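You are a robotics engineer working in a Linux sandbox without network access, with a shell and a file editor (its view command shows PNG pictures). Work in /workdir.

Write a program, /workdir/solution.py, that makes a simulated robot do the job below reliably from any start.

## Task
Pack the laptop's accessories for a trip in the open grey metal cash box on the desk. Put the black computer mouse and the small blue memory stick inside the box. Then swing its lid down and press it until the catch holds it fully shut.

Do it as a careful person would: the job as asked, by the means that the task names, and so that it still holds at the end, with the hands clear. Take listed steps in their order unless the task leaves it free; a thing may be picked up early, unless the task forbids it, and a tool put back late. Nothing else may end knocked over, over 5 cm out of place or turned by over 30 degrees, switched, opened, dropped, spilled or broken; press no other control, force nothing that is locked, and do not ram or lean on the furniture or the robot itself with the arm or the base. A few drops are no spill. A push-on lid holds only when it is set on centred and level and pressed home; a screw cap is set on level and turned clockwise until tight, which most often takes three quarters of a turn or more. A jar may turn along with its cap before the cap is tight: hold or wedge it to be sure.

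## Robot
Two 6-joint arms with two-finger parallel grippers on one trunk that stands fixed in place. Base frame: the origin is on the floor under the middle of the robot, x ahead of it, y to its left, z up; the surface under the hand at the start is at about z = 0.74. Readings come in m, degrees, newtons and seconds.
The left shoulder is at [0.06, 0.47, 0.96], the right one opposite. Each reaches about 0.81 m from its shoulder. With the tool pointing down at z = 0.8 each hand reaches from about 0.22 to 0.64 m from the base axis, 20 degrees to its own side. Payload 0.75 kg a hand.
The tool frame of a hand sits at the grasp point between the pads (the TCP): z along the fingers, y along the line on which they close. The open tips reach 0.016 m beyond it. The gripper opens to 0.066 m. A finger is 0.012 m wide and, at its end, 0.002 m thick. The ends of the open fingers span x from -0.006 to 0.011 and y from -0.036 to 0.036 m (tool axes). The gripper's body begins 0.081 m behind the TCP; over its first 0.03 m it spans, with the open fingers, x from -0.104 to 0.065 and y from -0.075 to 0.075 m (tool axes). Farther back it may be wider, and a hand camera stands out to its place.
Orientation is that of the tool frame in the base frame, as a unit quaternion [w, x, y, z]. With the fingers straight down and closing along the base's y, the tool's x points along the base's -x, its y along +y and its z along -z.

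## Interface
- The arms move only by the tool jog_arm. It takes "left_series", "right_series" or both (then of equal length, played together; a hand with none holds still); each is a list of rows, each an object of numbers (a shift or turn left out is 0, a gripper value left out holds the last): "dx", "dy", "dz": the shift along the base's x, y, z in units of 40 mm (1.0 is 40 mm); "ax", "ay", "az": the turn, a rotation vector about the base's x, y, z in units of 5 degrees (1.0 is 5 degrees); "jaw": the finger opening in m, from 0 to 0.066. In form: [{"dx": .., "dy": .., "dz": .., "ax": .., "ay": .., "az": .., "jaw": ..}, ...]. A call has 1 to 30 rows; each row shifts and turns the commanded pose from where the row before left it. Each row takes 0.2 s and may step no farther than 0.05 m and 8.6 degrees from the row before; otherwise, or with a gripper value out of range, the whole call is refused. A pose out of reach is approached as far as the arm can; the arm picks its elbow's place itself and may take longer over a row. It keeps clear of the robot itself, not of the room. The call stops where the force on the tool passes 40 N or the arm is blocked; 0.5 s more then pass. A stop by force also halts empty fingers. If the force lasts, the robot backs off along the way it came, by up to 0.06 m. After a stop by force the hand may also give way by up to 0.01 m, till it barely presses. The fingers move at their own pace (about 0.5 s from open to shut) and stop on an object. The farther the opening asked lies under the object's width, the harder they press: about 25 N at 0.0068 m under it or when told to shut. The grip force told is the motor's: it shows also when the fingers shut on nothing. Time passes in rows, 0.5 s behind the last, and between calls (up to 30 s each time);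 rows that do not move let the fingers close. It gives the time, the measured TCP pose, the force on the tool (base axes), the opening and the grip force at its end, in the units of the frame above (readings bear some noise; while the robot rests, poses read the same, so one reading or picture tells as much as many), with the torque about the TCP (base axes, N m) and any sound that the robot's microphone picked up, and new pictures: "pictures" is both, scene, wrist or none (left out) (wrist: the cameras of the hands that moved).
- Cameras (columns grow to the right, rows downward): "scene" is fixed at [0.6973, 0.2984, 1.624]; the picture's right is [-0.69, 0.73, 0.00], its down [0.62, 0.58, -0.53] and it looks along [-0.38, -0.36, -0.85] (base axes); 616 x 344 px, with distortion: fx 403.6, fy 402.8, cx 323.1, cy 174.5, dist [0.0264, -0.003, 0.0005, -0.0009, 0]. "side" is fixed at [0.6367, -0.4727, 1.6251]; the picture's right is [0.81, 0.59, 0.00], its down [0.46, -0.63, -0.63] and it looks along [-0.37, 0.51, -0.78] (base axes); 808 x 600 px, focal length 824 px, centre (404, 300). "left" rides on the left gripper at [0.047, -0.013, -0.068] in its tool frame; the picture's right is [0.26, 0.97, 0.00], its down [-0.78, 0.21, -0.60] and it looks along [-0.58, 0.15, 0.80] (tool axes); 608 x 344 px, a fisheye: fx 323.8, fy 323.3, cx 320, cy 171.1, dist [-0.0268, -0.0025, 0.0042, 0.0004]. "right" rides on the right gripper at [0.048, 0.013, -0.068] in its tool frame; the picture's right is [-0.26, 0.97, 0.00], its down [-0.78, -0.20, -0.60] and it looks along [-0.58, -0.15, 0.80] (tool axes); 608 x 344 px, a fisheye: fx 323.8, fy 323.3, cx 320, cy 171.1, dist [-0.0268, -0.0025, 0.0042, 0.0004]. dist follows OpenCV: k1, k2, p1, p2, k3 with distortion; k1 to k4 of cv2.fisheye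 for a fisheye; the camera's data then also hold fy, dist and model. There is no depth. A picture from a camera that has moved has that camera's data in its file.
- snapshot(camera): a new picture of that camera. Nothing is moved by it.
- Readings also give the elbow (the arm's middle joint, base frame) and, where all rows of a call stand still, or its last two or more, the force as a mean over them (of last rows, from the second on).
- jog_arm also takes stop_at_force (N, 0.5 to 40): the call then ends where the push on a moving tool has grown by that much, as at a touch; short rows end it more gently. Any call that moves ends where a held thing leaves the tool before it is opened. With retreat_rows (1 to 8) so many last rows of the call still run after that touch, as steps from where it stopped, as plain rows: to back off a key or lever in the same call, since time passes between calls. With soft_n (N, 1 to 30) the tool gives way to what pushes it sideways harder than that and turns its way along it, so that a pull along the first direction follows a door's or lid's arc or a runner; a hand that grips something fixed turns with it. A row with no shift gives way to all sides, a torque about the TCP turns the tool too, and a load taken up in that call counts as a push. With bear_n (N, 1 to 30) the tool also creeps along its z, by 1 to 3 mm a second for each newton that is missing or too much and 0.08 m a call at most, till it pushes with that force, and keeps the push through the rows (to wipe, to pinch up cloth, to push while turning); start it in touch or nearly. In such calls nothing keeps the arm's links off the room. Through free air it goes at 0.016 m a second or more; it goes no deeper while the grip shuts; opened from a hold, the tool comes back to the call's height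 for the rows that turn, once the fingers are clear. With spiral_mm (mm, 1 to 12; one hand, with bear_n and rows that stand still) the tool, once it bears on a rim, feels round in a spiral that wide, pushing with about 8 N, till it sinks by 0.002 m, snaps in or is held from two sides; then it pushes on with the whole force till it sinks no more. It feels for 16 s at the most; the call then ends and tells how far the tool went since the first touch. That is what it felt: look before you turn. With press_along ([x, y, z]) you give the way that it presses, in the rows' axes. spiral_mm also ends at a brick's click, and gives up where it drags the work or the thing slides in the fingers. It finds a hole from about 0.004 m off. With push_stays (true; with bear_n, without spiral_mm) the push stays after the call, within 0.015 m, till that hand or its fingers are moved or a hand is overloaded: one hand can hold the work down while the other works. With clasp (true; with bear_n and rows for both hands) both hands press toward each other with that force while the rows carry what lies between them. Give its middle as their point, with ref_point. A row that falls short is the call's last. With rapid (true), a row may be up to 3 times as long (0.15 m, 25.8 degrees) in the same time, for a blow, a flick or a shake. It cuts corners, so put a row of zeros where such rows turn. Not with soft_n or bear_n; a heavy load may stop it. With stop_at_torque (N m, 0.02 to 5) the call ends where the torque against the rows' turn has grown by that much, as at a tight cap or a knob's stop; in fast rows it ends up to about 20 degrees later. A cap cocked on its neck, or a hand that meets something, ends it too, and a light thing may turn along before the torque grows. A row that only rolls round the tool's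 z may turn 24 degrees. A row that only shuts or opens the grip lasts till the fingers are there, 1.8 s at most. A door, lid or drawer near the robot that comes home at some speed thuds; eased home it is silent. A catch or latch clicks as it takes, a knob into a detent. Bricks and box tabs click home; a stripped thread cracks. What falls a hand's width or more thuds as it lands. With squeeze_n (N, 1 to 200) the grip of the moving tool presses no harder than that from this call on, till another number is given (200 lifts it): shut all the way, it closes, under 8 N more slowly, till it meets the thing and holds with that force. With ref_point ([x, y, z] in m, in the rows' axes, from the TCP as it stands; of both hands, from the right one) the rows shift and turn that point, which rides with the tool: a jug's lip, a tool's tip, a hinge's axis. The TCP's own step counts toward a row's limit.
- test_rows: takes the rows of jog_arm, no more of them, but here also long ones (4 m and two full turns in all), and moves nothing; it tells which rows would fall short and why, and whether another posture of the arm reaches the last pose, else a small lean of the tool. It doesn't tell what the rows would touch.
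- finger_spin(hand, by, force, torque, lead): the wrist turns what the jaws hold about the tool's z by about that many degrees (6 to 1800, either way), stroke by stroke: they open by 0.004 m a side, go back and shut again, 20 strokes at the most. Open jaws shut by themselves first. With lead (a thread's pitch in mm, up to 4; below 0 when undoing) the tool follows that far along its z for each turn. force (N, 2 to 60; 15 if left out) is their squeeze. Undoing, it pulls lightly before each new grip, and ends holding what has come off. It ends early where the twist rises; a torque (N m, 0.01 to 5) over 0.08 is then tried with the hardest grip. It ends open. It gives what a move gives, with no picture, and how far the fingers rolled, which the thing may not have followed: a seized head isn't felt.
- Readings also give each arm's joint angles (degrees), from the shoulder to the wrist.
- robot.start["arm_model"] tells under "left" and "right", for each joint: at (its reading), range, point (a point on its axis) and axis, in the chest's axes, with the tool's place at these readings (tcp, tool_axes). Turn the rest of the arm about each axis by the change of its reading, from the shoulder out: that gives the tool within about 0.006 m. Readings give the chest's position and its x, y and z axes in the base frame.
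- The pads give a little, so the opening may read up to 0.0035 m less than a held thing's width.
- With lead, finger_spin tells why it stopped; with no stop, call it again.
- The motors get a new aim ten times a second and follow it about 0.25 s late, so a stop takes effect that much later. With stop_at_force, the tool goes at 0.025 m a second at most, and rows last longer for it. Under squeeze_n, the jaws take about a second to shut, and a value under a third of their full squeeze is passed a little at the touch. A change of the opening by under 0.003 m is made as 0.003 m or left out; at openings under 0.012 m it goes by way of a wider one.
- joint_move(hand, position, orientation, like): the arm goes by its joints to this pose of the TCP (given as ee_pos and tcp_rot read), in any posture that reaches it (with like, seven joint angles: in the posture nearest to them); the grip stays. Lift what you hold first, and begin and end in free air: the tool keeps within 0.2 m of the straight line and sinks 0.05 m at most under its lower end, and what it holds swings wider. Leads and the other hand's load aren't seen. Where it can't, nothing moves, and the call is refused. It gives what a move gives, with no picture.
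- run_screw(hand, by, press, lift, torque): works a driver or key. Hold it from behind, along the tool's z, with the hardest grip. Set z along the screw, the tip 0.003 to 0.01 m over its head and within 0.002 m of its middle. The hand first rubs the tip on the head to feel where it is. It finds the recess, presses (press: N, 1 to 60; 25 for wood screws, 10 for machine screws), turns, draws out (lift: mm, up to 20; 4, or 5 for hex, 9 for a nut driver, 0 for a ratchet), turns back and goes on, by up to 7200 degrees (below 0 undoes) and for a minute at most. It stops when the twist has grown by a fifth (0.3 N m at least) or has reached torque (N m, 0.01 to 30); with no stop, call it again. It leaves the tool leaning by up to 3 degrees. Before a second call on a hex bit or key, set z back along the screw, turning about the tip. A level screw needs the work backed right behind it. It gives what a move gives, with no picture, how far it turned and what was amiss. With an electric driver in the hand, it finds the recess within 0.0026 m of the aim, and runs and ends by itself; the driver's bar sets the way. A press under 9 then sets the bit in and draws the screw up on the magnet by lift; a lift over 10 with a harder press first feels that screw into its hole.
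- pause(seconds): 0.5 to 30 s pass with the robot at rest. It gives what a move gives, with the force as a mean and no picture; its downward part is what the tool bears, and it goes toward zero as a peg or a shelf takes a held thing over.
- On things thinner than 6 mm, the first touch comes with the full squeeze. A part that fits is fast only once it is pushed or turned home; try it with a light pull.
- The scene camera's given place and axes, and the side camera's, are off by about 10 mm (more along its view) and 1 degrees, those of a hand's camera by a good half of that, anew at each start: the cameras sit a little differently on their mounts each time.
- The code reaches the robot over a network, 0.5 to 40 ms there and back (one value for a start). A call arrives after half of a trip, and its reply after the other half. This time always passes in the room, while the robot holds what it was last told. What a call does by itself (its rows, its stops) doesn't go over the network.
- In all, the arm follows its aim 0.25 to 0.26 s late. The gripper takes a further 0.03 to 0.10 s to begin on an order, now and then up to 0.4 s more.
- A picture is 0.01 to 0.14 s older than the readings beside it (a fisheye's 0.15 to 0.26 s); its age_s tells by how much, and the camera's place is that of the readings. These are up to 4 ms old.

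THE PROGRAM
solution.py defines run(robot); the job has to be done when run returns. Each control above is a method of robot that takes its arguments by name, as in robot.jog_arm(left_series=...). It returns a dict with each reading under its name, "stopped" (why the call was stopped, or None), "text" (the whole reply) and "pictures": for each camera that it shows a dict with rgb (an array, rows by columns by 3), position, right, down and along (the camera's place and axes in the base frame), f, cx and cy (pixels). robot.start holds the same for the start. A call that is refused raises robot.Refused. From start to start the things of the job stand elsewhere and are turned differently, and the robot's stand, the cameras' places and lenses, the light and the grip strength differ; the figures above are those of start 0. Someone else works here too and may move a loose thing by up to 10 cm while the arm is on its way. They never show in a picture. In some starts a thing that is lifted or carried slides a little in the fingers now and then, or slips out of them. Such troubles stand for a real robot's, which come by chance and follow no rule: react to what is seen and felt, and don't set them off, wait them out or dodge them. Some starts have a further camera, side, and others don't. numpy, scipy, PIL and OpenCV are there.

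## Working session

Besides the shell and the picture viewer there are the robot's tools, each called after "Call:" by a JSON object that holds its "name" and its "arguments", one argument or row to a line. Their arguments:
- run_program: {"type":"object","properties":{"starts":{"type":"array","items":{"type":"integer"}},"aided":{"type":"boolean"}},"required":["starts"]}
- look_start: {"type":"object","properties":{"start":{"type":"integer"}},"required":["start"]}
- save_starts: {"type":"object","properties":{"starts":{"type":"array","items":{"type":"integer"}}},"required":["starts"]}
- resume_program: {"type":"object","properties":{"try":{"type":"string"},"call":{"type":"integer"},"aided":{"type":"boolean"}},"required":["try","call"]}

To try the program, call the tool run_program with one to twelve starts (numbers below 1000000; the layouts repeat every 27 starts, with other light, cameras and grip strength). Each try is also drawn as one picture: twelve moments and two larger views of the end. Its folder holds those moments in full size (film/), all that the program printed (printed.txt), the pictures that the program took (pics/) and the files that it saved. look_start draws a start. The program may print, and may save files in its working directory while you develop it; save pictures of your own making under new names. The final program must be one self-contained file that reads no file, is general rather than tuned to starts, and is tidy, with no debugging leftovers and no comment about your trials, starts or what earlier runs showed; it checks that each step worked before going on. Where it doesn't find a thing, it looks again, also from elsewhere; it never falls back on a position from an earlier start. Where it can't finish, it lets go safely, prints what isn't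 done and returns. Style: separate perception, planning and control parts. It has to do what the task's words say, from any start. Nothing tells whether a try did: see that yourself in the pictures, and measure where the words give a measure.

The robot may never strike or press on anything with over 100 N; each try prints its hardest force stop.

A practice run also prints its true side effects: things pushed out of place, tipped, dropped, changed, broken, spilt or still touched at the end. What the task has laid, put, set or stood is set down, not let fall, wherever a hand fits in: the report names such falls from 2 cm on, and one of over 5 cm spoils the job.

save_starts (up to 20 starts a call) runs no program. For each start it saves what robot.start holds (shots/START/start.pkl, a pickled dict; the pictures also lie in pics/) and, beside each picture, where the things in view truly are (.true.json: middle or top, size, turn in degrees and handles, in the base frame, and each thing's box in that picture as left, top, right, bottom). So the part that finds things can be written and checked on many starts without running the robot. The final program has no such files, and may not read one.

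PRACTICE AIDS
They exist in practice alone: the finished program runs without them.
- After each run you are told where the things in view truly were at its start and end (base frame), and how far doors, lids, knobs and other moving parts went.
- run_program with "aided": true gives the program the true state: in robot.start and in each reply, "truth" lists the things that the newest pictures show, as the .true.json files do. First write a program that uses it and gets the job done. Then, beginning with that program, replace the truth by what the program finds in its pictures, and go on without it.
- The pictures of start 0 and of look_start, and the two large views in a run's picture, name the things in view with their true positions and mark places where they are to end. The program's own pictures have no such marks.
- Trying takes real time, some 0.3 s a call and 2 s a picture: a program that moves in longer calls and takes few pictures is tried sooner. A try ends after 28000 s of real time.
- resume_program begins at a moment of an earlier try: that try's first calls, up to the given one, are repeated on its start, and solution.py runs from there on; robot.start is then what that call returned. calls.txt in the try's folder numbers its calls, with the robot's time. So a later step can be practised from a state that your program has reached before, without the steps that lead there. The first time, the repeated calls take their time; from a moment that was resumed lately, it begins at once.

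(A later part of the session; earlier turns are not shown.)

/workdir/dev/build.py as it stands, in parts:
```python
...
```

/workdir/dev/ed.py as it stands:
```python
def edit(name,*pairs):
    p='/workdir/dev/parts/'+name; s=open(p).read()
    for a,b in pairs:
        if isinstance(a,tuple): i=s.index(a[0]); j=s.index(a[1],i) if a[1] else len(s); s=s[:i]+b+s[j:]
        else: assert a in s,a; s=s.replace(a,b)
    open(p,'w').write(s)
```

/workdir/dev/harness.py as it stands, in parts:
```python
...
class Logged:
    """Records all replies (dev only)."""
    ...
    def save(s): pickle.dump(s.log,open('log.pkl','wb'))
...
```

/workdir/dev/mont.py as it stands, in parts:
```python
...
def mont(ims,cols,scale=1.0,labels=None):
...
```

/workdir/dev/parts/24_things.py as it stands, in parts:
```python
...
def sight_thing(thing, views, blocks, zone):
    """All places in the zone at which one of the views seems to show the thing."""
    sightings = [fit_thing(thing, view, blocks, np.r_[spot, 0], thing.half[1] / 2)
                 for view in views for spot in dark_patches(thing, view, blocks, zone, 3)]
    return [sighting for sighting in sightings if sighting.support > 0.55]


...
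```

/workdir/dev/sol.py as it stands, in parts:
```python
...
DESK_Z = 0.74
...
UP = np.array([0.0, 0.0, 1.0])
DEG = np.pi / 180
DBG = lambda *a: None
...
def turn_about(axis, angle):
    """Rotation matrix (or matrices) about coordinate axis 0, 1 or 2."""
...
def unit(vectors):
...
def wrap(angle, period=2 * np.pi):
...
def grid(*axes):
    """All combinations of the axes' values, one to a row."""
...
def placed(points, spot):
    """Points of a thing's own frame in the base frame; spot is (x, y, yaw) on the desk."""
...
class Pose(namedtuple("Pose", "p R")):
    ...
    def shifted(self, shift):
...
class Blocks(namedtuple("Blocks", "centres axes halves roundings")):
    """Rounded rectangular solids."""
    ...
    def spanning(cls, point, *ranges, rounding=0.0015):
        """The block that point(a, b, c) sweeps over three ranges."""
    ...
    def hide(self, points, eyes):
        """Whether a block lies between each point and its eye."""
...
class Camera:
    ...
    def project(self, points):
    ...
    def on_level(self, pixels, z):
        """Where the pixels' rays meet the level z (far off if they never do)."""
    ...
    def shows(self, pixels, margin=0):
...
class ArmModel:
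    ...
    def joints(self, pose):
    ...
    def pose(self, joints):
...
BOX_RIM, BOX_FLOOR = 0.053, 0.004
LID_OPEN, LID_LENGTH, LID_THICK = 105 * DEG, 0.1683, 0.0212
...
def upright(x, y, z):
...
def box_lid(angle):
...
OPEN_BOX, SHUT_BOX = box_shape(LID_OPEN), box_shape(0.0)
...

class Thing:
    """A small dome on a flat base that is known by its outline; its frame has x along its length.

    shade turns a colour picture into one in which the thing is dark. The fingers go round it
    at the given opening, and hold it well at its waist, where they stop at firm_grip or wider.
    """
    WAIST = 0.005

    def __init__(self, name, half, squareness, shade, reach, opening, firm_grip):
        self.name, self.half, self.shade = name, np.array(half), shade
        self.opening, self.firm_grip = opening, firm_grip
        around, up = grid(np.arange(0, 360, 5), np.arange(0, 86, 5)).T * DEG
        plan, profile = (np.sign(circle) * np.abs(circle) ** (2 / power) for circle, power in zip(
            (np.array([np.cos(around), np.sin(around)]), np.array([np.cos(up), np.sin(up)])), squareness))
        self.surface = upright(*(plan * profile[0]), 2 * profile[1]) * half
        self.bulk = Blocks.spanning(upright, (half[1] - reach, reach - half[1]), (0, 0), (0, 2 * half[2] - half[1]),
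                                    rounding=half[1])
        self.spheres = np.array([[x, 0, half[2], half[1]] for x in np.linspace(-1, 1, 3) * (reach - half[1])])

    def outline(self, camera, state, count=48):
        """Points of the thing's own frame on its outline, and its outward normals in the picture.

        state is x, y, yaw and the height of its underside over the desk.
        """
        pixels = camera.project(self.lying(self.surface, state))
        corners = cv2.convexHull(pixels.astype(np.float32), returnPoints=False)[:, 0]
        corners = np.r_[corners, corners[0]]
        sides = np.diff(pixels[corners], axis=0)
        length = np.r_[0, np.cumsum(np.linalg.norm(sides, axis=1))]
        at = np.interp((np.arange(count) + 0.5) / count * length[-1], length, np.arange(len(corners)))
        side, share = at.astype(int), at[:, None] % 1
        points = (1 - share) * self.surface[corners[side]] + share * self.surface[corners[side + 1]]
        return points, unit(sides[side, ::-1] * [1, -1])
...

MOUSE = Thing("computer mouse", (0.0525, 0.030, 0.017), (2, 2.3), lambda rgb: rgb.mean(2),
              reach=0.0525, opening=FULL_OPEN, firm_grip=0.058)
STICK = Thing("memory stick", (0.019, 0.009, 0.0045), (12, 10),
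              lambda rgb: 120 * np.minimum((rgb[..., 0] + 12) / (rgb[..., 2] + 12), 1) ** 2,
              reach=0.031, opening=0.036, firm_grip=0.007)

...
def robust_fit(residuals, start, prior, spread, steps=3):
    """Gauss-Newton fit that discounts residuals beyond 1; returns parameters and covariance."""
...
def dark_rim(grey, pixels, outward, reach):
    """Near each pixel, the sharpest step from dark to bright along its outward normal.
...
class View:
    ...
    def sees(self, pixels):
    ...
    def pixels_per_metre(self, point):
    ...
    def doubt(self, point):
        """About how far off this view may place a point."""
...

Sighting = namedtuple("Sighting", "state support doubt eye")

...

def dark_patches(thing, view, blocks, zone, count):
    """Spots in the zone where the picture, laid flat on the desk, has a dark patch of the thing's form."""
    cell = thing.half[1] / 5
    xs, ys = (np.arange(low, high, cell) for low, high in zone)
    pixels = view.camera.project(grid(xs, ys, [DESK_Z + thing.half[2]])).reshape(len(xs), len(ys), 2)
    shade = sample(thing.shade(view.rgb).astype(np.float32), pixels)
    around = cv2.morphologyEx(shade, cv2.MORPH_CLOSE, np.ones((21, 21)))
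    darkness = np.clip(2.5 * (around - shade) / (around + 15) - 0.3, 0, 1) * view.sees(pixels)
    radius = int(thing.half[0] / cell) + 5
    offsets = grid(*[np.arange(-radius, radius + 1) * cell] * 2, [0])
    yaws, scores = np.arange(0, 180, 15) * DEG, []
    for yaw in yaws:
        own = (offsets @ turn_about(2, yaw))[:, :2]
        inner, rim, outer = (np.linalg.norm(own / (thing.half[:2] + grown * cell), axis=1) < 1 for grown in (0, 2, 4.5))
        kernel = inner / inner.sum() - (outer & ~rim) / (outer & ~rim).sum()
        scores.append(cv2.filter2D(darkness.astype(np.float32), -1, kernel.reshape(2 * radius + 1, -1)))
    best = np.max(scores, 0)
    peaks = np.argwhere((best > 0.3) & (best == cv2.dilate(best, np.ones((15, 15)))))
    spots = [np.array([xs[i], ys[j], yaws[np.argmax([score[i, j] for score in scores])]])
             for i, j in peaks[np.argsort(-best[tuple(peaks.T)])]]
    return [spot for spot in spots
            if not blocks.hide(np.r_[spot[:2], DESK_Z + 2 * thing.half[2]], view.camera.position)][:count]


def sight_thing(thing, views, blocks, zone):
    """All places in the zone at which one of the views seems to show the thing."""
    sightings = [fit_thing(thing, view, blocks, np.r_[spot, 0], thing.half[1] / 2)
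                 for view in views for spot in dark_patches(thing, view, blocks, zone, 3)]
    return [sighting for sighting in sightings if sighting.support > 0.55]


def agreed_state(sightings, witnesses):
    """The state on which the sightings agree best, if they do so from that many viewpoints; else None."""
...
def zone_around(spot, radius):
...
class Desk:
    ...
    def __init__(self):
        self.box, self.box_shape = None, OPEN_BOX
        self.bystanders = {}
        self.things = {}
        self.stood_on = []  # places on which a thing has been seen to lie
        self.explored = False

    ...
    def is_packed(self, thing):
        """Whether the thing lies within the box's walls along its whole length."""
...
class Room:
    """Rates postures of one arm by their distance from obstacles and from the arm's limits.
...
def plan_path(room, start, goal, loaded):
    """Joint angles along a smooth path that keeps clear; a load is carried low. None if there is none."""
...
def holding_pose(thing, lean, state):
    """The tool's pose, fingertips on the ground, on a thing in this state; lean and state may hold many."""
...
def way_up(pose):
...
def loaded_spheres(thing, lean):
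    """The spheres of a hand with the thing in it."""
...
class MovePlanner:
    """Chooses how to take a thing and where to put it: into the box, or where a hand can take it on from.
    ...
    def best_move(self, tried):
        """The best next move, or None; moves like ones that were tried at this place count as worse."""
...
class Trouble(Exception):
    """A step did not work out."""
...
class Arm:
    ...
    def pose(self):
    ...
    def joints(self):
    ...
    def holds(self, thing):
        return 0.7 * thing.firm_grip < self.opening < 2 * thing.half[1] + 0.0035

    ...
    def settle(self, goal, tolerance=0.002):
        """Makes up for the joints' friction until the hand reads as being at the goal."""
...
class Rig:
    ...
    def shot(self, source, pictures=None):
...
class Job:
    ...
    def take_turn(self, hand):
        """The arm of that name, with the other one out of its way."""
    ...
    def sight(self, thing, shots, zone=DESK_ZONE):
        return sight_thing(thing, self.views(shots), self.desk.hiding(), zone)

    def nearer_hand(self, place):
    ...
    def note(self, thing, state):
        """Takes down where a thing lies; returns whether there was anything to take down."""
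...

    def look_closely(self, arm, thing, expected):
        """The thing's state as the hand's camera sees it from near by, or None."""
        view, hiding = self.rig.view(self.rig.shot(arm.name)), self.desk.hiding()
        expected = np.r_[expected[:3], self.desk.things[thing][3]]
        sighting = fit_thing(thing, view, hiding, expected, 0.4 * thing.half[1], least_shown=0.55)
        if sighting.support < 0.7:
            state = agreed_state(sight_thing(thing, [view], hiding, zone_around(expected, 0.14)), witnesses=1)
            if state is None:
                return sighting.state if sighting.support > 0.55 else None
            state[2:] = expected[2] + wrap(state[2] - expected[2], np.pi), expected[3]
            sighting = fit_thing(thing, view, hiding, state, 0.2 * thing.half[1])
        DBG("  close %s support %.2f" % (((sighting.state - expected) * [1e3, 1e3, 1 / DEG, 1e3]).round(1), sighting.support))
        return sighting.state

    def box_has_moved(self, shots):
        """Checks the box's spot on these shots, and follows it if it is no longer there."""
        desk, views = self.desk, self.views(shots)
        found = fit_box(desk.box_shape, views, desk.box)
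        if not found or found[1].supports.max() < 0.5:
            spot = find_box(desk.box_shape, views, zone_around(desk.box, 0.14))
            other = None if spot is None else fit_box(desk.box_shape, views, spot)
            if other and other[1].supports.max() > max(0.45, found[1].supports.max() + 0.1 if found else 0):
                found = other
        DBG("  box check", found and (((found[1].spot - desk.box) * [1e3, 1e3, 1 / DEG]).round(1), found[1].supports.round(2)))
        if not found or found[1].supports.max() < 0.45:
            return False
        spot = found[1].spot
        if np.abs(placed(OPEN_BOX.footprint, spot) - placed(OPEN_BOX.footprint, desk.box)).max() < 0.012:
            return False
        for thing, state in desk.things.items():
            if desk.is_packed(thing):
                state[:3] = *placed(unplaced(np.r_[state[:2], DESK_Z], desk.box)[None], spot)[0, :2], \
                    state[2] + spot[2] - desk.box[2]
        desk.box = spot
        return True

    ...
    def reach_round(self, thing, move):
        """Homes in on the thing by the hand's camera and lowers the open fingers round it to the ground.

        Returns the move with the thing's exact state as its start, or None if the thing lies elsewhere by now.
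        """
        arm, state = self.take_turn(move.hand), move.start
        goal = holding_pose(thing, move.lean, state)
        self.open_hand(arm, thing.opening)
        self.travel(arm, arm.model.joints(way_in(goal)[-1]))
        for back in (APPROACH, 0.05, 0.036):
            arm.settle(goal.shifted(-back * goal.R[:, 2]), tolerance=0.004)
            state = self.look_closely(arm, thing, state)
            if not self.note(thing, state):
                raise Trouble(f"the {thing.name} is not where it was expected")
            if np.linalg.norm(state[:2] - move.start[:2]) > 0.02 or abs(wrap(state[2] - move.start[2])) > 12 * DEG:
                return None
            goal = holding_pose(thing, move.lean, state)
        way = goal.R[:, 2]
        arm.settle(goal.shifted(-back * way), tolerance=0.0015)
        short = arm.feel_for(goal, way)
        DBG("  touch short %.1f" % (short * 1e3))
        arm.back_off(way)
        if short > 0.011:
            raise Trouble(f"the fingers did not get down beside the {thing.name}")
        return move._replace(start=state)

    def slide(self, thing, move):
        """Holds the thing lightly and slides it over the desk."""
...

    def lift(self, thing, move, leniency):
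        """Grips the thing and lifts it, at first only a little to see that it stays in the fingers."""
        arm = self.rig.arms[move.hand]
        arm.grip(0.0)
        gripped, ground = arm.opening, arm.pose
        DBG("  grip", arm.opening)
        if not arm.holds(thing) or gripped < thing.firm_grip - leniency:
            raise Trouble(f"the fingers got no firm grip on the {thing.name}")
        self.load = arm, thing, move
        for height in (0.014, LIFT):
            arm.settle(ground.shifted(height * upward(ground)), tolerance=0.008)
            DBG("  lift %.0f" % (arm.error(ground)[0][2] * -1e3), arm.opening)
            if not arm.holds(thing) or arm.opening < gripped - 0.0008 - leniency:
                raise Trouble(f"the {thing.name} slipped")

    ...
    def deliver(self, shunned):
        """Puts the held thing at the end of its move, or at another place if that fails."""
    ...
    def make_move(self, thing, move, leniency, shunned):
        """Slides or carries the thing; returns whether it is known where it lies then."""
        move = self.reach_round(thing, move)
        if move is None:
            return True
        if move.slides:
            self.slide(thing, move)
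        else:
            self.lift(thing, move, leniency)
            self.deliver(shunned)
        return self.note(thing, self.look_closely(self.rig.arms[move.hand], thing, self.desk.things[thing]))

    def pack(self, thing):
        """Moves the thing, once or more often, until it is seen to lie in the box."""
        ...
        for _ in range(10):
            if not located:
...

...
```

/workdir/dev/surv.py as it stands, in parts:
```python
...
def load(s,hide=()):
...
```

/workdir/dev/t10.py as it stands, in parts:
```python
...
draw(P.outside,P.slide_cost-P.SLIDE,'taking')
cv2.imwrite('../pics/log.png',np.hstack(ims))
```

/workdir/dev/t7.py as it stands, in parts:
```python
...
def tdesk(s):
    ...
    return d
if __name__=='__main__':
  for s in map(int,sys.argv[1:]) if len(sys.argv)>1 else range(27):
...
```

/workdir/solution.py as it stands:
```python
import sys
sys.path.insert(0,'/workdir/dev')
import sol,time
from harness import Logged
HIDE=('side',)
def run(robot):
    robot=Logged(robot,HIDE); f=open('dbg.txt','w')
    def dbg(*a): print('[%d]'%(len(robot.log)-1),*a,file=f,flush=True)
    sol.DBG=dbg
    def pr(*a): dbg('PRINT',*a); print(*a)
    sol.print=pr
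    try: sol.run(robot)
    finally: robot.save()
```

View /workdir/pics/log.png

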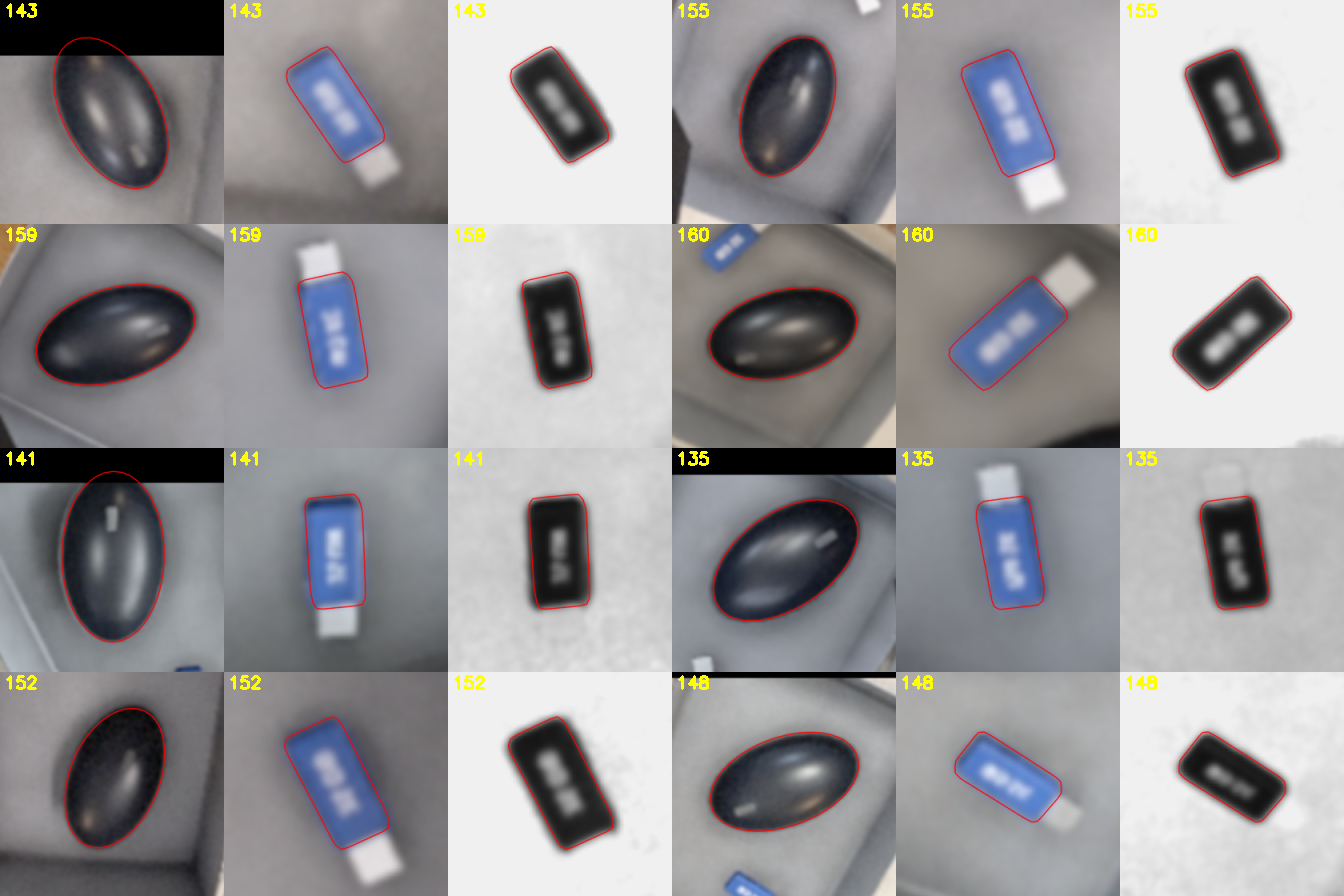

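```bash
cd /workdir/dev; python - <<'E'
from ed import edit
edit('15_models.py',
(('class Thing:','MOUSE = Thing'),'''class Thing:
    """A small dome on a flat base that is known by its outline; its frame has x along its length.

    shade turns a colour picture into one in which the thing is dark. The fingers go round it
    at the given opening, and hold it well at its waist, where they stop at firm_grip or wider.
    Once it has fallen, it may lie rolled over about its length by one of the rolls (degrees).
    """
    WAIST = 0.005

    def __init__(self, name, half, squareness, shade, rolls, reach, opening, firm_grip):
        self.name, self.half, self.shade = name, np.array(half), shade
        self.opening, self.firm_grip = opening, firm_grip
        around, up = grid(np.arange(0, 360, 5), np.arange(0, 86, 5)).T * DEG
        plan, profile = (np.sign(circle) * np.abs(circle) ** (2 / power) for circle, power in zip(
            (np.array([np.cos(around), np.sin(around)]), np.array([np.cos(up), np.sin(up)])), squareness))
        self.surface = upright(*(plan * profile[0]), 2 * profile[1]) * half
        rolled = [self.surface @ turn_about(0, roll * DEG) for roll in rolls]
        self.rolled = [points - [0, (points[:, 1].min() + points[:, 1].max()) / 2, points[:, 2].min()]
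                       for points in rolled]
        self.bulk = Blocks.spanning(upright, (half[1] - reach, reach - half[1]), (0, 0), (0, 2 * half[2] - half[1]),
                                    rounding=half[1])
        self.spheres = np.array([[x, 0, half[2], half[1]] for x in np.linspace(-1, 1, 3) * (reach - half[1])])


'''),
("""lambda rgb: rgb.mean(2),
              reach""","""lambda rgb: rgb.mean(2),
              rolls=range(105, 256, 15), reach"""),
("""              reach=0.031""","""              rolls=[90], reach=0.031"""))
edit('24_things.py',
(('Sighting = namedtuple','def dark_patches'),'''Sighting = namedtuple("Sighting", "state support doubt eye is_upright")


def lying(points, state):
    """A thing's points in the base frame; its state is x, y, yaw and the height of its underside over the desk."""
    return placed(points, state[:3]) + state[3] * UP


def outline(surface, camera, state, count=48):
    """Points on the outline of a convex surface, and its outward normals in the picture."""
    pixels = camera.project(lying(surface, state))
    corners = cv2.convexHull(pixels.astype(np.float32), returnPoints=False)[:, 0]
    corners = np.r_[corners, corners[0]]
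    sides = np.diff(pixels[corners], axis=0)
    length = np.r_[0, np.cumsum(np.linalg.norm(sides, axis=1))]
    at = np.interp((np.arange(count) + 0.5) / count * length[-1], length, np.arange(len(corners)))
    side, share = at.astype(int), at[:, None] % 1
    points = (1 - share) * surface[corners[side]] + share * surface[corners[side + 1]]
    return points, unit(sides[side, ::-1] * [1, -1])


def fit_outline(thing, surface, view, blocks, state, doubt, least_shown):
    """Fits the outline of the thing in one posture, starting within about doubt of its place.

    Its distance is left free in the fit, and then follows from the level on which it lies.
    """
    camera, shade = view.camera, thing.shade(view.rgb).astype(np.float32)
    scale = view.pixels_per_metre(np.r_[state[:2], DESK_Z])
    blur = max(0.035 * thing.half[1] * scale, 1)  # in pixels; a glossy rim mirrors the desk
    x, spread = np.array(state, float), np.array([0.02, 0.02, 0.5, 0.008])
    for reach in np.maximum(doubt * scale * np.array([1.3, 1, 0.7, 0.4, 0.2, 0.1]), 2.5 * blur):
        points, normals = outline(surface, camera, x)
        pixels = camera.project(lying(points, x))
        hidden = blocks.hide(lying(points, np.r_[x[:3], BOX_FLOOR]), camera.position)
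        shown = view.sees(pixels) & camera.shows(pixels, 4) & ~hidden
        found, clear = dark_rim(shade, pixels, blur * normals, reach / blur)

        def misses(x):
            return np.sum((camera.project(lying(points, x)) - found) * normals, -1)[shown & clear]
        x, _ = robust_fit(lambda x: misses(x) * 3 / reach, x, state, spread)
    matching = np.sum(np.abs(misses(x)) < 0.7 * blur + 0.0004 * scale)
    DBGL.append(x[3] - state[3])
    middle = camera.project(upright(x[0], x[1], DESK_Z + x[3] + thing.half[2]))
    middle = camera.on_level(middle, DESK_Z + state[3] + thing.half[2])
    return Sighting(np.r_[middle[:2], x[2], state[3]], matching / max(shown.sum(), least_shown * len(points)),
                    view.doubt(middle), camera.position, surface is thing.surface)


DBGL = []


def fit_thing(thing, view, blocks, state, doubt, may_be_tipped, least_shown=0.75):
    """Fits the thing standing upright or, where that fits badly and it may have tipped, rolled over."""
    sighting = fit_outline(thing, thing.surface, view, blocks, state, doubt, least_shown)
    if not may_be_tipped or sighting.support > 0.8:
        return sighting
    others = [fit_outline(thing, surface, view, blocks, state, doubt, least_shown) for surface in thing.rolled]
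    return max([sighting] + others, key=lambda one: one.support + 0.15 * one.is_upright)


'''),
('''def sight_thing(thing, views, blocks, zone):''','''def sight_thing(thing, views, blocks, zone, may_be_tipped):'''),
('np.r_[spot, 0], thing.half[1] / 2)','np.r_[spot, 0], thing.half[1] / 2, may_be_tipped)'))
E
python build.py
cat > tiptest.py <<'E'
import sys,pickle,copy,time,cv2,numpy as np
from sol import *
import sol
cases=pickle.load(open('tip149.pkl','rb'))
print(' '*4,' '.join('%7d'%r for r in [0]+list(range(105,256,15))))
for i,n,view,hid,exp in cases:
    th=MOUSE if 'mouse' in n else STICK
    sol.DBGL.clear()
    ss=[fit_outline(th,s,view,hid,exp,0.4*th.half[1],.55) for s in [th.surface]+th.rolled]
    print('%4d'%i,' '.join('%3d/%3d'%(100*s.support,l*1e3) for s,l in zip(ss,sol.DBGL)))
cases=pickle.load(open('cont_a.pkl','rb'))+pickle.load(open('cont_b.pkl','rb'))
for name,n,view,hid,exp,zone in cases:
    th=MOUSE if 'mouse' in n else STICK
    ss=sight_thing(th,[view],hid,zone,True)
    print(name[-8:],n,[(np.round((s.state-exp)[:2]*1e3),round(s.support,2),s.is_upright) for s in ss])
E
python tiptest.py
```

```text
           0     105     120     135     150     165     180     195     210     225     240     255
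  22 100/  0  53/ 24  58/ 17  83/  0 100/-13 100/-21 100/-26 100/-24 100/-17 100/ -5  82/  9  66/ 26
  25 100/  0  51/ 15  50/ 15  67/  0  91/-12 100/-21 100/-26 100/-25 100/-19  94/-10  69/  2  58/ 17
  27 100/ -5  45/ 16  51/  9  68/ -6  89/-18  97/-26 100/-31 100/-31 100/-25  86/-16  58/ -1  58/ 12
  60  46/-12  56/ 15  64/ -5  58/-17  54/-26  45/-32  47/-29  50/-29  65/-22  97/-12  87/  3  54/ 23
  80  42/  9  61/ 15  85/  4  68/ -2  37/ -8  29/-13  23/-14  21/-10  39/ -3  58/  0  47/ 11  33/ -1
  96  43/ -6  60/ 19  51/  0  55/-13  47/-20  41/-25  45/-25  43/-22  43/-15  71/ -6  88/  7  57/ 26
 111  51/  4  60/ 10  75/  1  37/ -2  44/ -9  45/-15  47/-19  39/ -5  33/  0  30/  0  48/  1  27/  1
 132  50/-10  57/ 16  57/ -3  57/-17  50/-24  48/-28  46/-27  55/-27  56/-20  94/-12  82/  3  53/ 23
 141  50/-14  60/  6  58/ -8  54/-23  52/-31  44/-30  55/-27  52/-30  69/-25 100/-13  87/  4  64/ 23
 155  46/ -9  58/ 15  55/ -3  59/-17  53/-23  46/-29  40/-28  52/-26  53/-20  83/-10  88/  4  56/ 25
 170  46/-12  57/ 12  51/ -6  57/-20  53/-27  46/-28  48/-27  55/-28  60/-23  97/-13  88/  2  54/ 24
 180  50/  7  51/ 16  89/  5  80/ -3  43/ -9  39/-14  26/-14  27/-12  43/ -5  63/ -1  65/ 10  64/ 25
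 188 100/  2  56/-15
 192 100/ -5  62/-19
 194 100/ -5  50/ -3
start143 computer mouse [(array([4., 1.]), np.float64(1.0), True)]
start143 memory stick [(array([-1., -2.]), np.float64(1.0), True)]
start155 computer mouse [(array([ 4., -1.]), np.float64(1.0), True)]
start155 memory stick [(array([ 0., -0.]), np.float64(1.0), True)]
start159 computer mouse [(array([-1.,  0.]), np.float64(1.0), True)]
start159 memory stick [(array([ 3., -1.]), np.float64(1.0), True)]
start160 computer mouse [(array([-5.,  3.]), np.float64(1.0), True)]
start160 memory stick [(array([-5., -3.]), np.float64(1.0), True)]
start141 computer mouse [(array([ 3., -6.]), np.float64(1.0), True), (array([ 145., -111.]), np.float64(0.61), False)]
start141 memory stick [(array([-1.,  4.]), np.float64(0.83), True)]
start135 computer mouse [(array([-5., -7.]), np.float64(1.0), True)]
start135 memory stick [(array([-5.,  4.]), np.float64(1.0), True)]
start152 computer mouse [(array([-5.,  3.]), np.float64(1.0), True)]
start152 memory stick [(array([ 1., -1.]), np.float64(1.0), True)]
start148 computer mouse [(array([-3.,  9.]), np.float64(1.0), True), (array([151.,  69.]), np.float64(0.57), False)]
start148 memory stick [(array([1., 6.]), np.float64(1.0), True)]Traceback (most recent call last):
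  File "/workdir/dev/build.py", line 12, in <module>
    open('/workdir/dev/final.py','w').write(strip(src))
                                            ~~~~~^^^^^
  File "/workdir/dev/build.py", line 10, in strip
    assert 'DBG' not in out; compile(out,'solution.py','exec')
           ^^^^^^^^^^^^^^^^
AssertionError
```

```bash
cd /workdir/dev; python - <<'E'
from ed import edit
edit('24_things.py',
('"state support doubt eye is_upright")','"state support doubt eye rise is_upright")'),
("    DBGL.append(x[3] - state[3])\n",""),
("DBGL = []\n\n\n",""),
("camera.position, surface is thing.surface)","camera.position, x[3] - state[3], surface is thing.surface)"),
(("    sighting = fit_outline(thing, thing.surface","def dark_patches"),'''    def merit(one):
        return one.support - (one.rise / 0.045) ** 2 + 0.12 * one.is_upright

    sightings = [fit_outline(thing, thing.surface, view, blocks, state, doubt, least_shown)]
    if may_be_tipped and merit(sightings[0]) < 0.92:
        sightings += [fit_outline(thing, surface, view, blocks, state, doubt, least_shown) for surface in thing.rolled]
    return max(sightings, key=merit)


'''))
edit('50_control.py',("return 0.7 * thing.firm_grip < self.opening","return thing.half[2] < self.opening"))
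edit('30_desk.py',("""        self.things = {}
""","""        self.things = {}
        self.touched = set()  # things that may no longer be upright
"""))
edit('60_job.py',
("self.desk.hiding(), zone)\n","self.desk.hiding(), zone, thing in self.desk.touched)\n"),
(("    def look_closely(","    def box_has_moved"),'''    def look_closely(self, arm, thing, expected):
        """Sights the thing from near by with the hand's camera and takes its state down; None if it isn't seen."""
        view, hiding, touched = self.rig.view(self.rig.shot(arm.name)), self.desk.hiding(), thing in self.desk.touched
        expected = np.r_[expected[:3], self.desk.things[thing][3]]
        sighting = fit_thing(thing, view, hiding, expected, 0.4 * thing.half[1], touched, least_shown=0.55)
        if sighting.support < 0.7:
            state = agreed_state(sight_thing(thing, [view], hiding, zone_around(expected, 0.14), touched), witnesses=1)
            if state is not None:
                state[2:] = expected[2] + wrap(state[2] - expected[2], np.pi), expected[3]
                sighting = fit_thing(thing, view, hiding, state, 0.2 * thing.half[1], touched)
        DBG("  close %s support %.2f rise %.0f %s" % (((sighting.state - expected) * [1e3, 1e3, 1 / DEG, 1e3]).round(1), sighting.support, sighting.rise * 1e3, "" if sighting.is_upright else "TIPPED"))
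        if sighting.support < 0.55:
            return None
        self.note(thing, sighting.state)
        return sighting

'''),
("""        Returns the move with the thing's exact state as its start, or None if the thing lies elsewhere by now.
        \"\"\"
        arm, state = self.take_turn(move.hand), move.start
""","""        Returns the last sighting of the thing, or None if it lies elsewhere by now.
        \"\"\"
        arm, state = self.take_turn(move.hand), move.start
"""),
("""            state = self.look_closely(arm, thing, state)
            if not self.note(thing, state):
                raise Trouble(f"the {thing.name} is not where it was expected")
""","""            sighting = self.look_closely(arm, thing, state)
            if sighting is None:
                raise Trouble(f"the {thing.name} is not where it was expected")
            state = sighting.state
"""),
("""        way = goal.R[:, 2]
        arm.settle(goal.shifted(-back * way), tolerance=0.0015)
""","""        way = goal.R[:, 2]
        self.desk.touched.add(thing)
        arm.settle(goal.shifted(-back * way), tolerance=0.0015)
"""),
("        return move._replace(start=state)\n","        return sighting\n"),
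("    def lift(self, thing, move, leniency):","    def lift(self, thing, move, firm_grip, leniency):"),
("gripped < thing.firm_grip - leniency","gripped < firm_grip - leniency"),
(("        move = self.reach_round(thing, move)","    def pack("),'''        sighting = self.reach_round(thing, move)
        if sighting is None:
            return True
        move = move._replace(start=sighting.state)
        if move.slides:
            self.slide(thing, move)
        else:
            self.lift(thing, move, thing.firm_grip if sighting.is_upright else 0.0, leniency)
            self.deliver(shunned)
        return self.look_closely(self.rig.arms[move.hand], thing, self.desk.things[thing]) is not None

'''))
edit('15_models.py',("opening=0.036, firm_grip=0.007","opening=0.036, firm_grip=0.007"))
E
python build.py; python -m pyflakes final.py 2>/dev/null; cat > devresume.py <<'E'
import sys
sys.path.insert(0,'/workdir/dev')
import sol,pickle
from harness import Logged
RUN,CALL='/workdir/runs/020_start149',50
class Resumed:
    """Feeds the logged replies up to the resumed call, then goes live (dev only)."""
    def __init__(s,robot):
        s._r=robot; s.Refused=robot.Refused; s.old=pickle.load(open(RUN+'/log.pkl','rb')); s.start=s.old[0][2]; s.i=0
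    def __getattr__(s,n):
        def call(**kw):
            s.i+=1
            if s.i>CALL: return getattr(s._r,n)(**kw)
            m,k,r=s.old[s.i]
            assert m==n and k.get('camera')==kw.get('camera') and set(k)==set(kw),f'diverged at {s.i}'
            return r
        return call
def run(robot):
    robot=Logged(Resumed(robot)); f=open('dbg.txt','w')
    def dbg(*a): print('[%d]'%(len(robot.log)-1),*a,file=f,flush=True)
    sol.DBG=dbg
    def pr(*a): dbg('PRINT',*a); print(*a)
    sol.print=pr
    try: sol.run(robot)
    finally: robot.save()
E
sed -n 46,54p ../runs/020_start149/calls.txt | cut -c1-150; timeout 100 python replay.py ../runs/020_start149 2>&1 | cut -c1-160 | grep -v "feel left" | head -20
```

```text
46 89.0 s jog_arm
47 89.7 s jog_arm
48 91.4 s jog_arm
49 92.2 s jog_arm
50 94.7 s jog_arm
51 101.4 s jog_arm
52 105.1 s jog_arm
53 111.6 s jog_arm
54 111.6 s snapshot
[18] survey [ 0.514 -0.139  4.486] {'laptop': array([0.481, 0.357, 4.722]), 'mug': array([ 0.736,  0.137, -0.034]), 'phone stand': array([ 0.704, -0.026,  4.76 
[18]   options 1.8
[18] computer mouse [0.423 0.079 0.292 0.   ] right [32.  0.] 197
[22]   close [10.5 -1.3 -1.3  0. ] support 1.00 rise -0 
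[25]   close [-0.2 -0.9  0.1  0. ] support 1.00 rise -0 
[27]   close [ 1.2 -3.  -0.1  0. ] support 1.00 rise -5 
[41]   touch short -2.2
[43]   grip 0.0587
[47]   lift 16 0.0587
[49]   lift 74 0.0587
[49]  to [ 5.050e-01 -1.670e-01  9.198e+00  4.000e-03] in box
Trying again: the right arm stopped in row 7 (right hand): the held thing left the tool.
[55]   search 0 [(array([0.438, 0.03 ]), np.float64(0.88)), (array([0.437, 0.026]), np.float64(0.81)), (array([0.462, 0.251]), np.float64(0.62))]
[55]   options 2.6
[55] computer mouse [0.437 0.027 1.219 0.   ] left [16.  0.] 70
end diverged at 57
```

```bash
cd /workdir/dev; python - <<'E'
from ed import edit
edit('24_things.py',("if sighting.support > 0.55]","if sighting.support > (0.55 if sighting.is_upright else 0.7)]"))
E
python build.py; cp devresume.py ../solution.py
```

```text
(no output)
```

Call:
{"name": "resume_program", "arguments": {
  "try": "020_start149",
  "call": 50
}}

```text
start 149: the program ran to its end; ended at 461 s after 282 calls; force stops 0; side effects: none; picture: runs/021_start149/film.png
truly, at the start (base frame, m): computer mouse middle [0.425, 0.086, 0.757], turned -164.0 degrees; cash box top [0.512, -0.134, 0.744], turned -104.0 degrees; memory stick middle [0.314, 0.103, 0.744], turned 155.0 degrees; cash box lid middle [0.638, -0.165, 0.874], turned to 105.0 degrees (shut 0.0, open 105.0); cash box middle [0.512, -0.134, 0.766], turned -104.0 degrees; laptop enter key middle [0.507, 0.242, 0.757], slid to -0.0 (shut 0.0, open 0.001); laptop period key middle [0.484, 0.288, 0.757], slid to -0.0 (shut 0.0, open 0.001); laptop semicolon key middle [0.507, 0.277, 0.757], slid to -0.0 (shut 0.0, open 0.001); laptop comma key middle [0.484, 0.311, 0.757], slid to -0.0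 (shut 0.0, open 0.001); laptop delete key middle [0.552, 0.238, 0.757], slid to -0.0 (shut 0.0, open 0.001); laptop l key middle [0.507, 0.299, 0.757], slid to -0.0 (shut 0.0, open 0.001)
truly, at the end (base frame, m): computer mouse middle [0.513, -0.19, 0.765], turned 124.0 degrees; cash box top [0.502, -0.145, 0.744], turned -99.0 degrees; memory stick middle [0.509, -0.09, 0.748], turned 127.0 degrees; cash box lid middle [0.5, -0.144, 0.816], turned to -0.0 degrees (shut 0.0, open 105.0)
truly, parts that move: cash box lid turns from 0 (shut) to 105 (open) degrees: 105 at the start, -0 to 105 on the way, -0 at the end; laptop enter key slides from 0 (shut) to 1 (open) mm: -0 at the start, -0 to -0 on the way, -0 at the end; laptop period key slides from 0 (shut) to 1 (open) mm: -0 at the start, -0 to -0 on the way, -0 at the end; laptop semicolon key slides from 0 (shut) to 1 (open) mm: -0 at the start, -0 to -0 on the way, -0 at the end; laptop comma key slides from 0 (shut) to 1 (open) mm: -0 at the start, -0 to -0 on the way, -0 at the end; laptop delete key slides from 0 (shut) to 1 (open) mm: -0 at the start, -0 to -0 on the way, -0 at the end; laptop l key slides from 0 (shut) to 1 (open) mm: -0 at the start, -0 to -0 on the way, -0 at the end; laptop p key slides from 0 (shut) to 1 (open) mm: -0 at the start, -0 to -0 on the way, -0 at the end
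Trying again: the right arm stopped in row 7 (right hand): the held thing left the tool.
Trying again: the left arm stopped in row 8 (left hand): the held thing left the tool.
Trying again: the computer mouse slipped.
Done: the mouse and the memory stick are in the box and its lid is shut.
```

```bash
cd /workdir; grep -v "skim err\|feel left" runs/021_start149/dbg.txt | cut -c1-200 | tail -n +12
```

```text
[50] PRINT Trying again: the right arm stopped in row 7 (right hand): the held thing left the tool.
[55]   search 0 [(array([0.439, 0.029]), np.float64(0.85)), (array([0.437, 0.026]), np.float64(0.79))]
[55]   options 2.6
[55] computer mouse [0.437 0.026 1.219 0.   ] left [16.  0.] 70
[58]   close [ 3.1  4.7 -0.3  0. ] support 0.97 rise -12 TIPPED
[61]   close [-1.5  1.2 -1.1  0. ] support 0.95 rise -9 TIPPED
[64]   close [-0.5  0.2 -0.1  0. ] support 1.00 rise -8 TIPPED
[73]   touch short 1.3
[75]   grip 0.05
[78]   lift 10 0.05
[80]   lift 78 0.05
[80]  to [0.395 0.03  3.491 0.   ] relay
[81] PRINT Trying again: the left arm stopped in row 8 (left hand): the held thing left the tool.
[86]   search 0 [(array([ 0.436, -0.001]), np.float64(0.81)), (array([ 0.429, -0.018]), np.float64(0.83))]
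[86]   options 6.4
[86] computer mouse [ 0.43  -0.016  1.362  0.   ] right [24.  0.] 258
[92]   close [ 4.8 12.1  0.4  0. ] support 0.76 rise -1 
[95]   close [1.8 3.2 2.5 0. ] support 0.97 rise -11 TIPPED
[97]   close [ 1.5 -0.5 -6.4  0. ] support 0.90 rise -8 TIPPED
[111]   touch short 4.4
[113]   grip 0.052
[115]   lift 9 0.037
[115] PRINT Trying again: the computer mouse slipped.
[119]   rests short 13.7 0.0367
[124]   rests short 13.9 0.0367
[128]   rests short 13.9 0.037
[132]   rests short 13.9 0.037
[139]   search 0 [(array([ 0.429, -0.   ]), np.float64(0.88)), (array([ 0.419, -0.016]), np.float64(0.77))]
[139]   options 10.8
[139] computer mouse [ 0.422 -0.012  1.546  0.   ] left [24. 18.] 89
[145]   close [ 4.3 21.7 -9.5  0. ] support 0.78 rise -1 TIPPED
[145]   options 6.6
[145] computer mouse [0.426 0.01  1.38  0.   ] left [-40.  -9.] 259
[149]   close [ 4.4 -7.   3.2  0. ] support 0.75 rise -7 TIPPED
[152]   close [ 4.  -3.6 -6.5  0. ] support 0.90 rise -6 TIPPED
[155]   close [-2.7 -4.9  2.1  0. ] support 0.70 rise -0 TIPPED
[169]   touch short -0.3
[170]  slide [-0.037  0.061  0.038  0.   ]
[184]   close [  1.  -19.9  10.4   0. ] support 0.78 rise 9 TIPPED
[184]   options 1.2
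[184] computer mouse [0.396 0.035 4.72  0.   ] right [-16.   0.] 450
[190]   close [-5.4 -2.5 -2.8  0. ] support 0.90 rise -14 TIPPED
[193]   close [0.3 1.6 0.9 0. ] support 0.81 rise -11 TIPPED
[195]   close [ 1.2 -0.2  1.1  0. ] support 0.77 rise -11 TIPPED
[204]   touch short 1.7
[206]   grip 0.0498
[209]   lift 12 0.0498
[210]   lift 69 0.0498
[210]  to [ 5.140e-01 -1.850e-01  5.271e+00  4.000e-03] in box
[215]   box check (array([ -9.5, -11.2,   5.1]), array([0.63]))
[215]  to [ 5.08e-01 -1.96e-01  5.36e+00  4.00e-03] in box
[219]   box check (array([ 0.2,  0.2, -0. ]), array([0.63]))
[233]   rests short 2.3 0.049
[237]   close [ 0.1 -1.  -2.3  0. ] support 0.91 rise -5 TIPPED
[237]   options 1.6
[237] memory stick [0.306 0.097 2.72  0.   ] right [ 0. -9.] 336
[243]   close [ 9.2  1.3 -1.5  0. ] support 1.00 rise 1 
[248]   close [-5.6 -4.8  0.7  0. ] support 1.00 rise -4 
[254]   close [ 4.4  4.3 -0.1  0. ] support 1.00 rise 0 
[266]   touch short 1.5
[268]   grip 0.017
[270]   lift 8 0.017
[272]   lift 74 0.017
[272]  to [ 5.11e-01 -9.00e-02  5.36e+00  4.00e-03] in box
[276]   box check (array([ 0.3, -3.9, -0.2]), array([0.59]))
[291]   rests short -1.0 0.017
[295]   close [-3.5 -2.  -0.4  0. ] support 1.00 rise 2 
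[299]   box check (array([-0. , -0.4, -0.1]), array([0.6 , 0.65]))
[299]   contents computer mouse [ 0.51  -0.196  2.172  0.   ]
[299]   contents memory stick [ 0.507 -0.089  2.223  0.   ]
[299] plan_swing right [ 0.681 -0.277  0.945] [ 0.37  0.64 -0.67]
[302]   box check (array([ 0.7, -1.3, -0. ]), array([0.63]))
[307]   swung 1 [-2. -0.  5.]
[307] plan_press right [ 0.447 -0.144  0.881] [ 0.  0. -1.]
[309]   box check (array([-4.1, -8.6, -0.1]), array([0.53]))
[326]   pressed 1 8.7 [-3.9 -4.9 19.1]
[331]   lid [array([0.68, 0.58]), array([0.32, 0.41])]
[331] PRINT Done: the mouse and the memory stick are in the box and its lid is shut.
```

View /workdir/runs/021_start149/film.png

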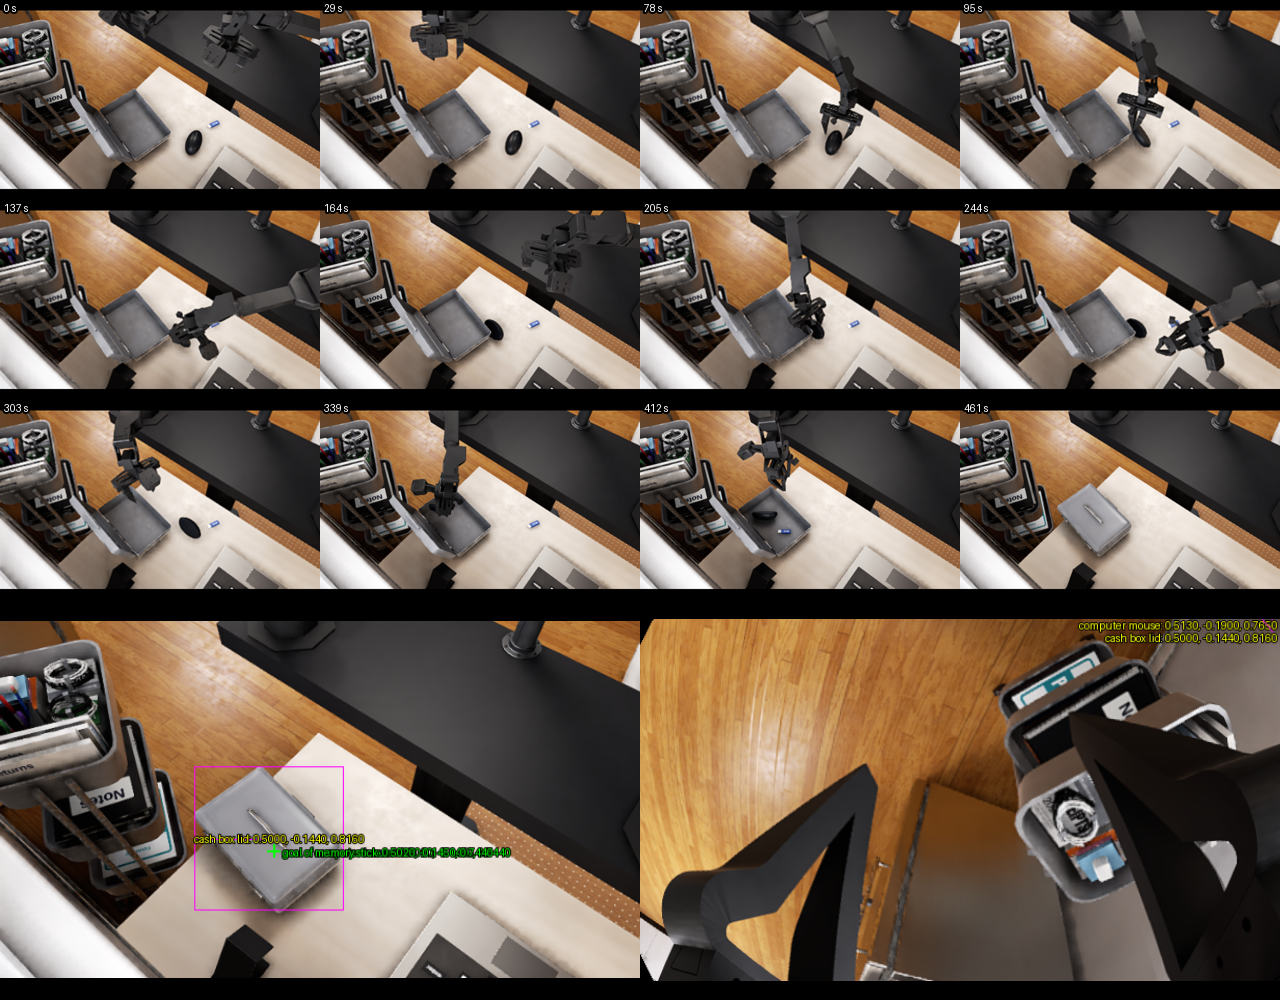

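```bash
cd /workdir/dev; python - <<'E'
from ed import edit
edit('60_job.py',
("    def lift(self, thing, move, firm_grip, leniency):","    def lift(self, thing, move, leniency):"),
("gripped < firm_grip - leniency","gripped < thing.firm_grip - leniency"),
("self.lift(thing, move, thing.firm_grip if sighting.is_upright else 0.0, leniency)","self.lift(thing, move, leniency if sighting.is_upright else thing.half[1])"))
E
python build.py; cat > t11.py <<'E'
from t7 import *
from mont import mont
import pickle
px=lambda p:np.int32(np.round(np.c_[(p[:,0]-.1)*380,(.42-p[:,1])*380]))
def one(s):
    d=tdesk(s); im=np.full((300,250,3),255,np.uint8); line=''
    for sh,sp in[(OPEN_BOX,d.box),*d.bystanders.items()]: cv2.polylines(im,[px(placed(sh.footprint,sp)[[0,1,3,2]])],True,(0,0,0))
    cv2.polylines(im,[px(placed(box_lid(LID_OPEN)(np.array([-.124,.124]),.168,.02),d.box))],True,(0,0,255),2)
    for th,col in((MOUSE,(0,140,0)),(STICK,(255,0,0))):
        for k in range(4):
            P=MovePlanner(M,d,th,[]); g=P.best_move([])
            if not g: line+=' NONE'; break
            if not g.slides:
                m=M[g.hand]; ends=[m.joints(way_up(holding_pose(th,g.lean,e))[-1]) for e in(g.start,g.end)]
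                p=m.pose(P._carrying_path(g) if hasattr(P,'_carrying_path') else plan_path(Room(m,loaded_spheres(th,g.lean),P.obstacles),*ends,True)).p
                cv2.polylines(im,[px(p)],False,col,1); cv2.circle(im,px(p)[0].tolist(),3,col,-1)
                cv2.putText(im,'%d'%((p[:,2].max()-DESK_Z-.016)*1e3),px(p)[15].tolist(),0,.4,col)
                line+=' %s%s h%d L%d'%(th.name[0],g.hand[0],(p[:,2].max()-DESK_Z-.016)*1e3,np.linalg.norm(np.diff(p,axis=0),axis=1).sum()*1e3)
            else: line+=' slide'
            d.things[th]=g.end
            if d.is_packed(th): break
    return im,line
if __name__=='__main__':
    from multiprocessing import Pool
    with Pool(2) as p: R=p.map(one,range(27))
    for s,r in enumerate(R): print(s,r[1])
    cv2.imwrite('../pics/log.png',mont([r[0] for r in R],7,.8,[str(s) for s in range(27)]))
E
time OMP_NUM_THREADS=1 python t11.py
```

```text
0  cl h95 L323 cr h178 L519 mr h178 L533
1  cl h128 L294 ml h111 L236
2  cl h115 L262 ml h75 L123 mr h118 L280
3  cl h127 L259 ml h113 L277
4  cr h122 L250 mr h104 L268
5  cl h101 L395 cl h158 L335 ml h75 L89 mr h111 L338
6  slide cl h130 L243 mr h104 L319
7  cl h76 L201 cr h113 L225 ml h121 L298
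8  cl h133 L263 ml h75 L135 mr h255 L674
9  cl h117 L279 ml h117 L361
10  slide cl h186 L528 mr h117 L372
11  cl h113 L225 ml h76 L173 mr h113 L268
12  cr h116 L281 mr h112 L257
13  cl h121 L281 ml h110 L225
14  cr h127 L298 ml h75 L88 mr h111 L209
15  cl h76 L86 cr h120 L216 mr h116 L424
16  cl h117 L222 ml h111 L228
17  cl h75 L90 cr h124 L238 mr h112 L387
18  cl h123 L237 ml h125 L308
19  cl h124 L245 ml h117 L314
20  cl h123 L241 mr h107 L208
21  cl h75 L75 cr h115 L212 mr h114 L245
22  slide cl h171 L537 ml h146 L280 mr h127 L298
23  cl h75 L183 cr h122 L252 mr h114 L423
24  cl h75 L94 cr h119 L283 mr h116 L280
25  cl h122 L329 ml h75 L68 mr h112 L280
26  cl h125 L323 ml h109 L209
real	0m50.663s
user	1m32.244s
sys	0m2.807s
```

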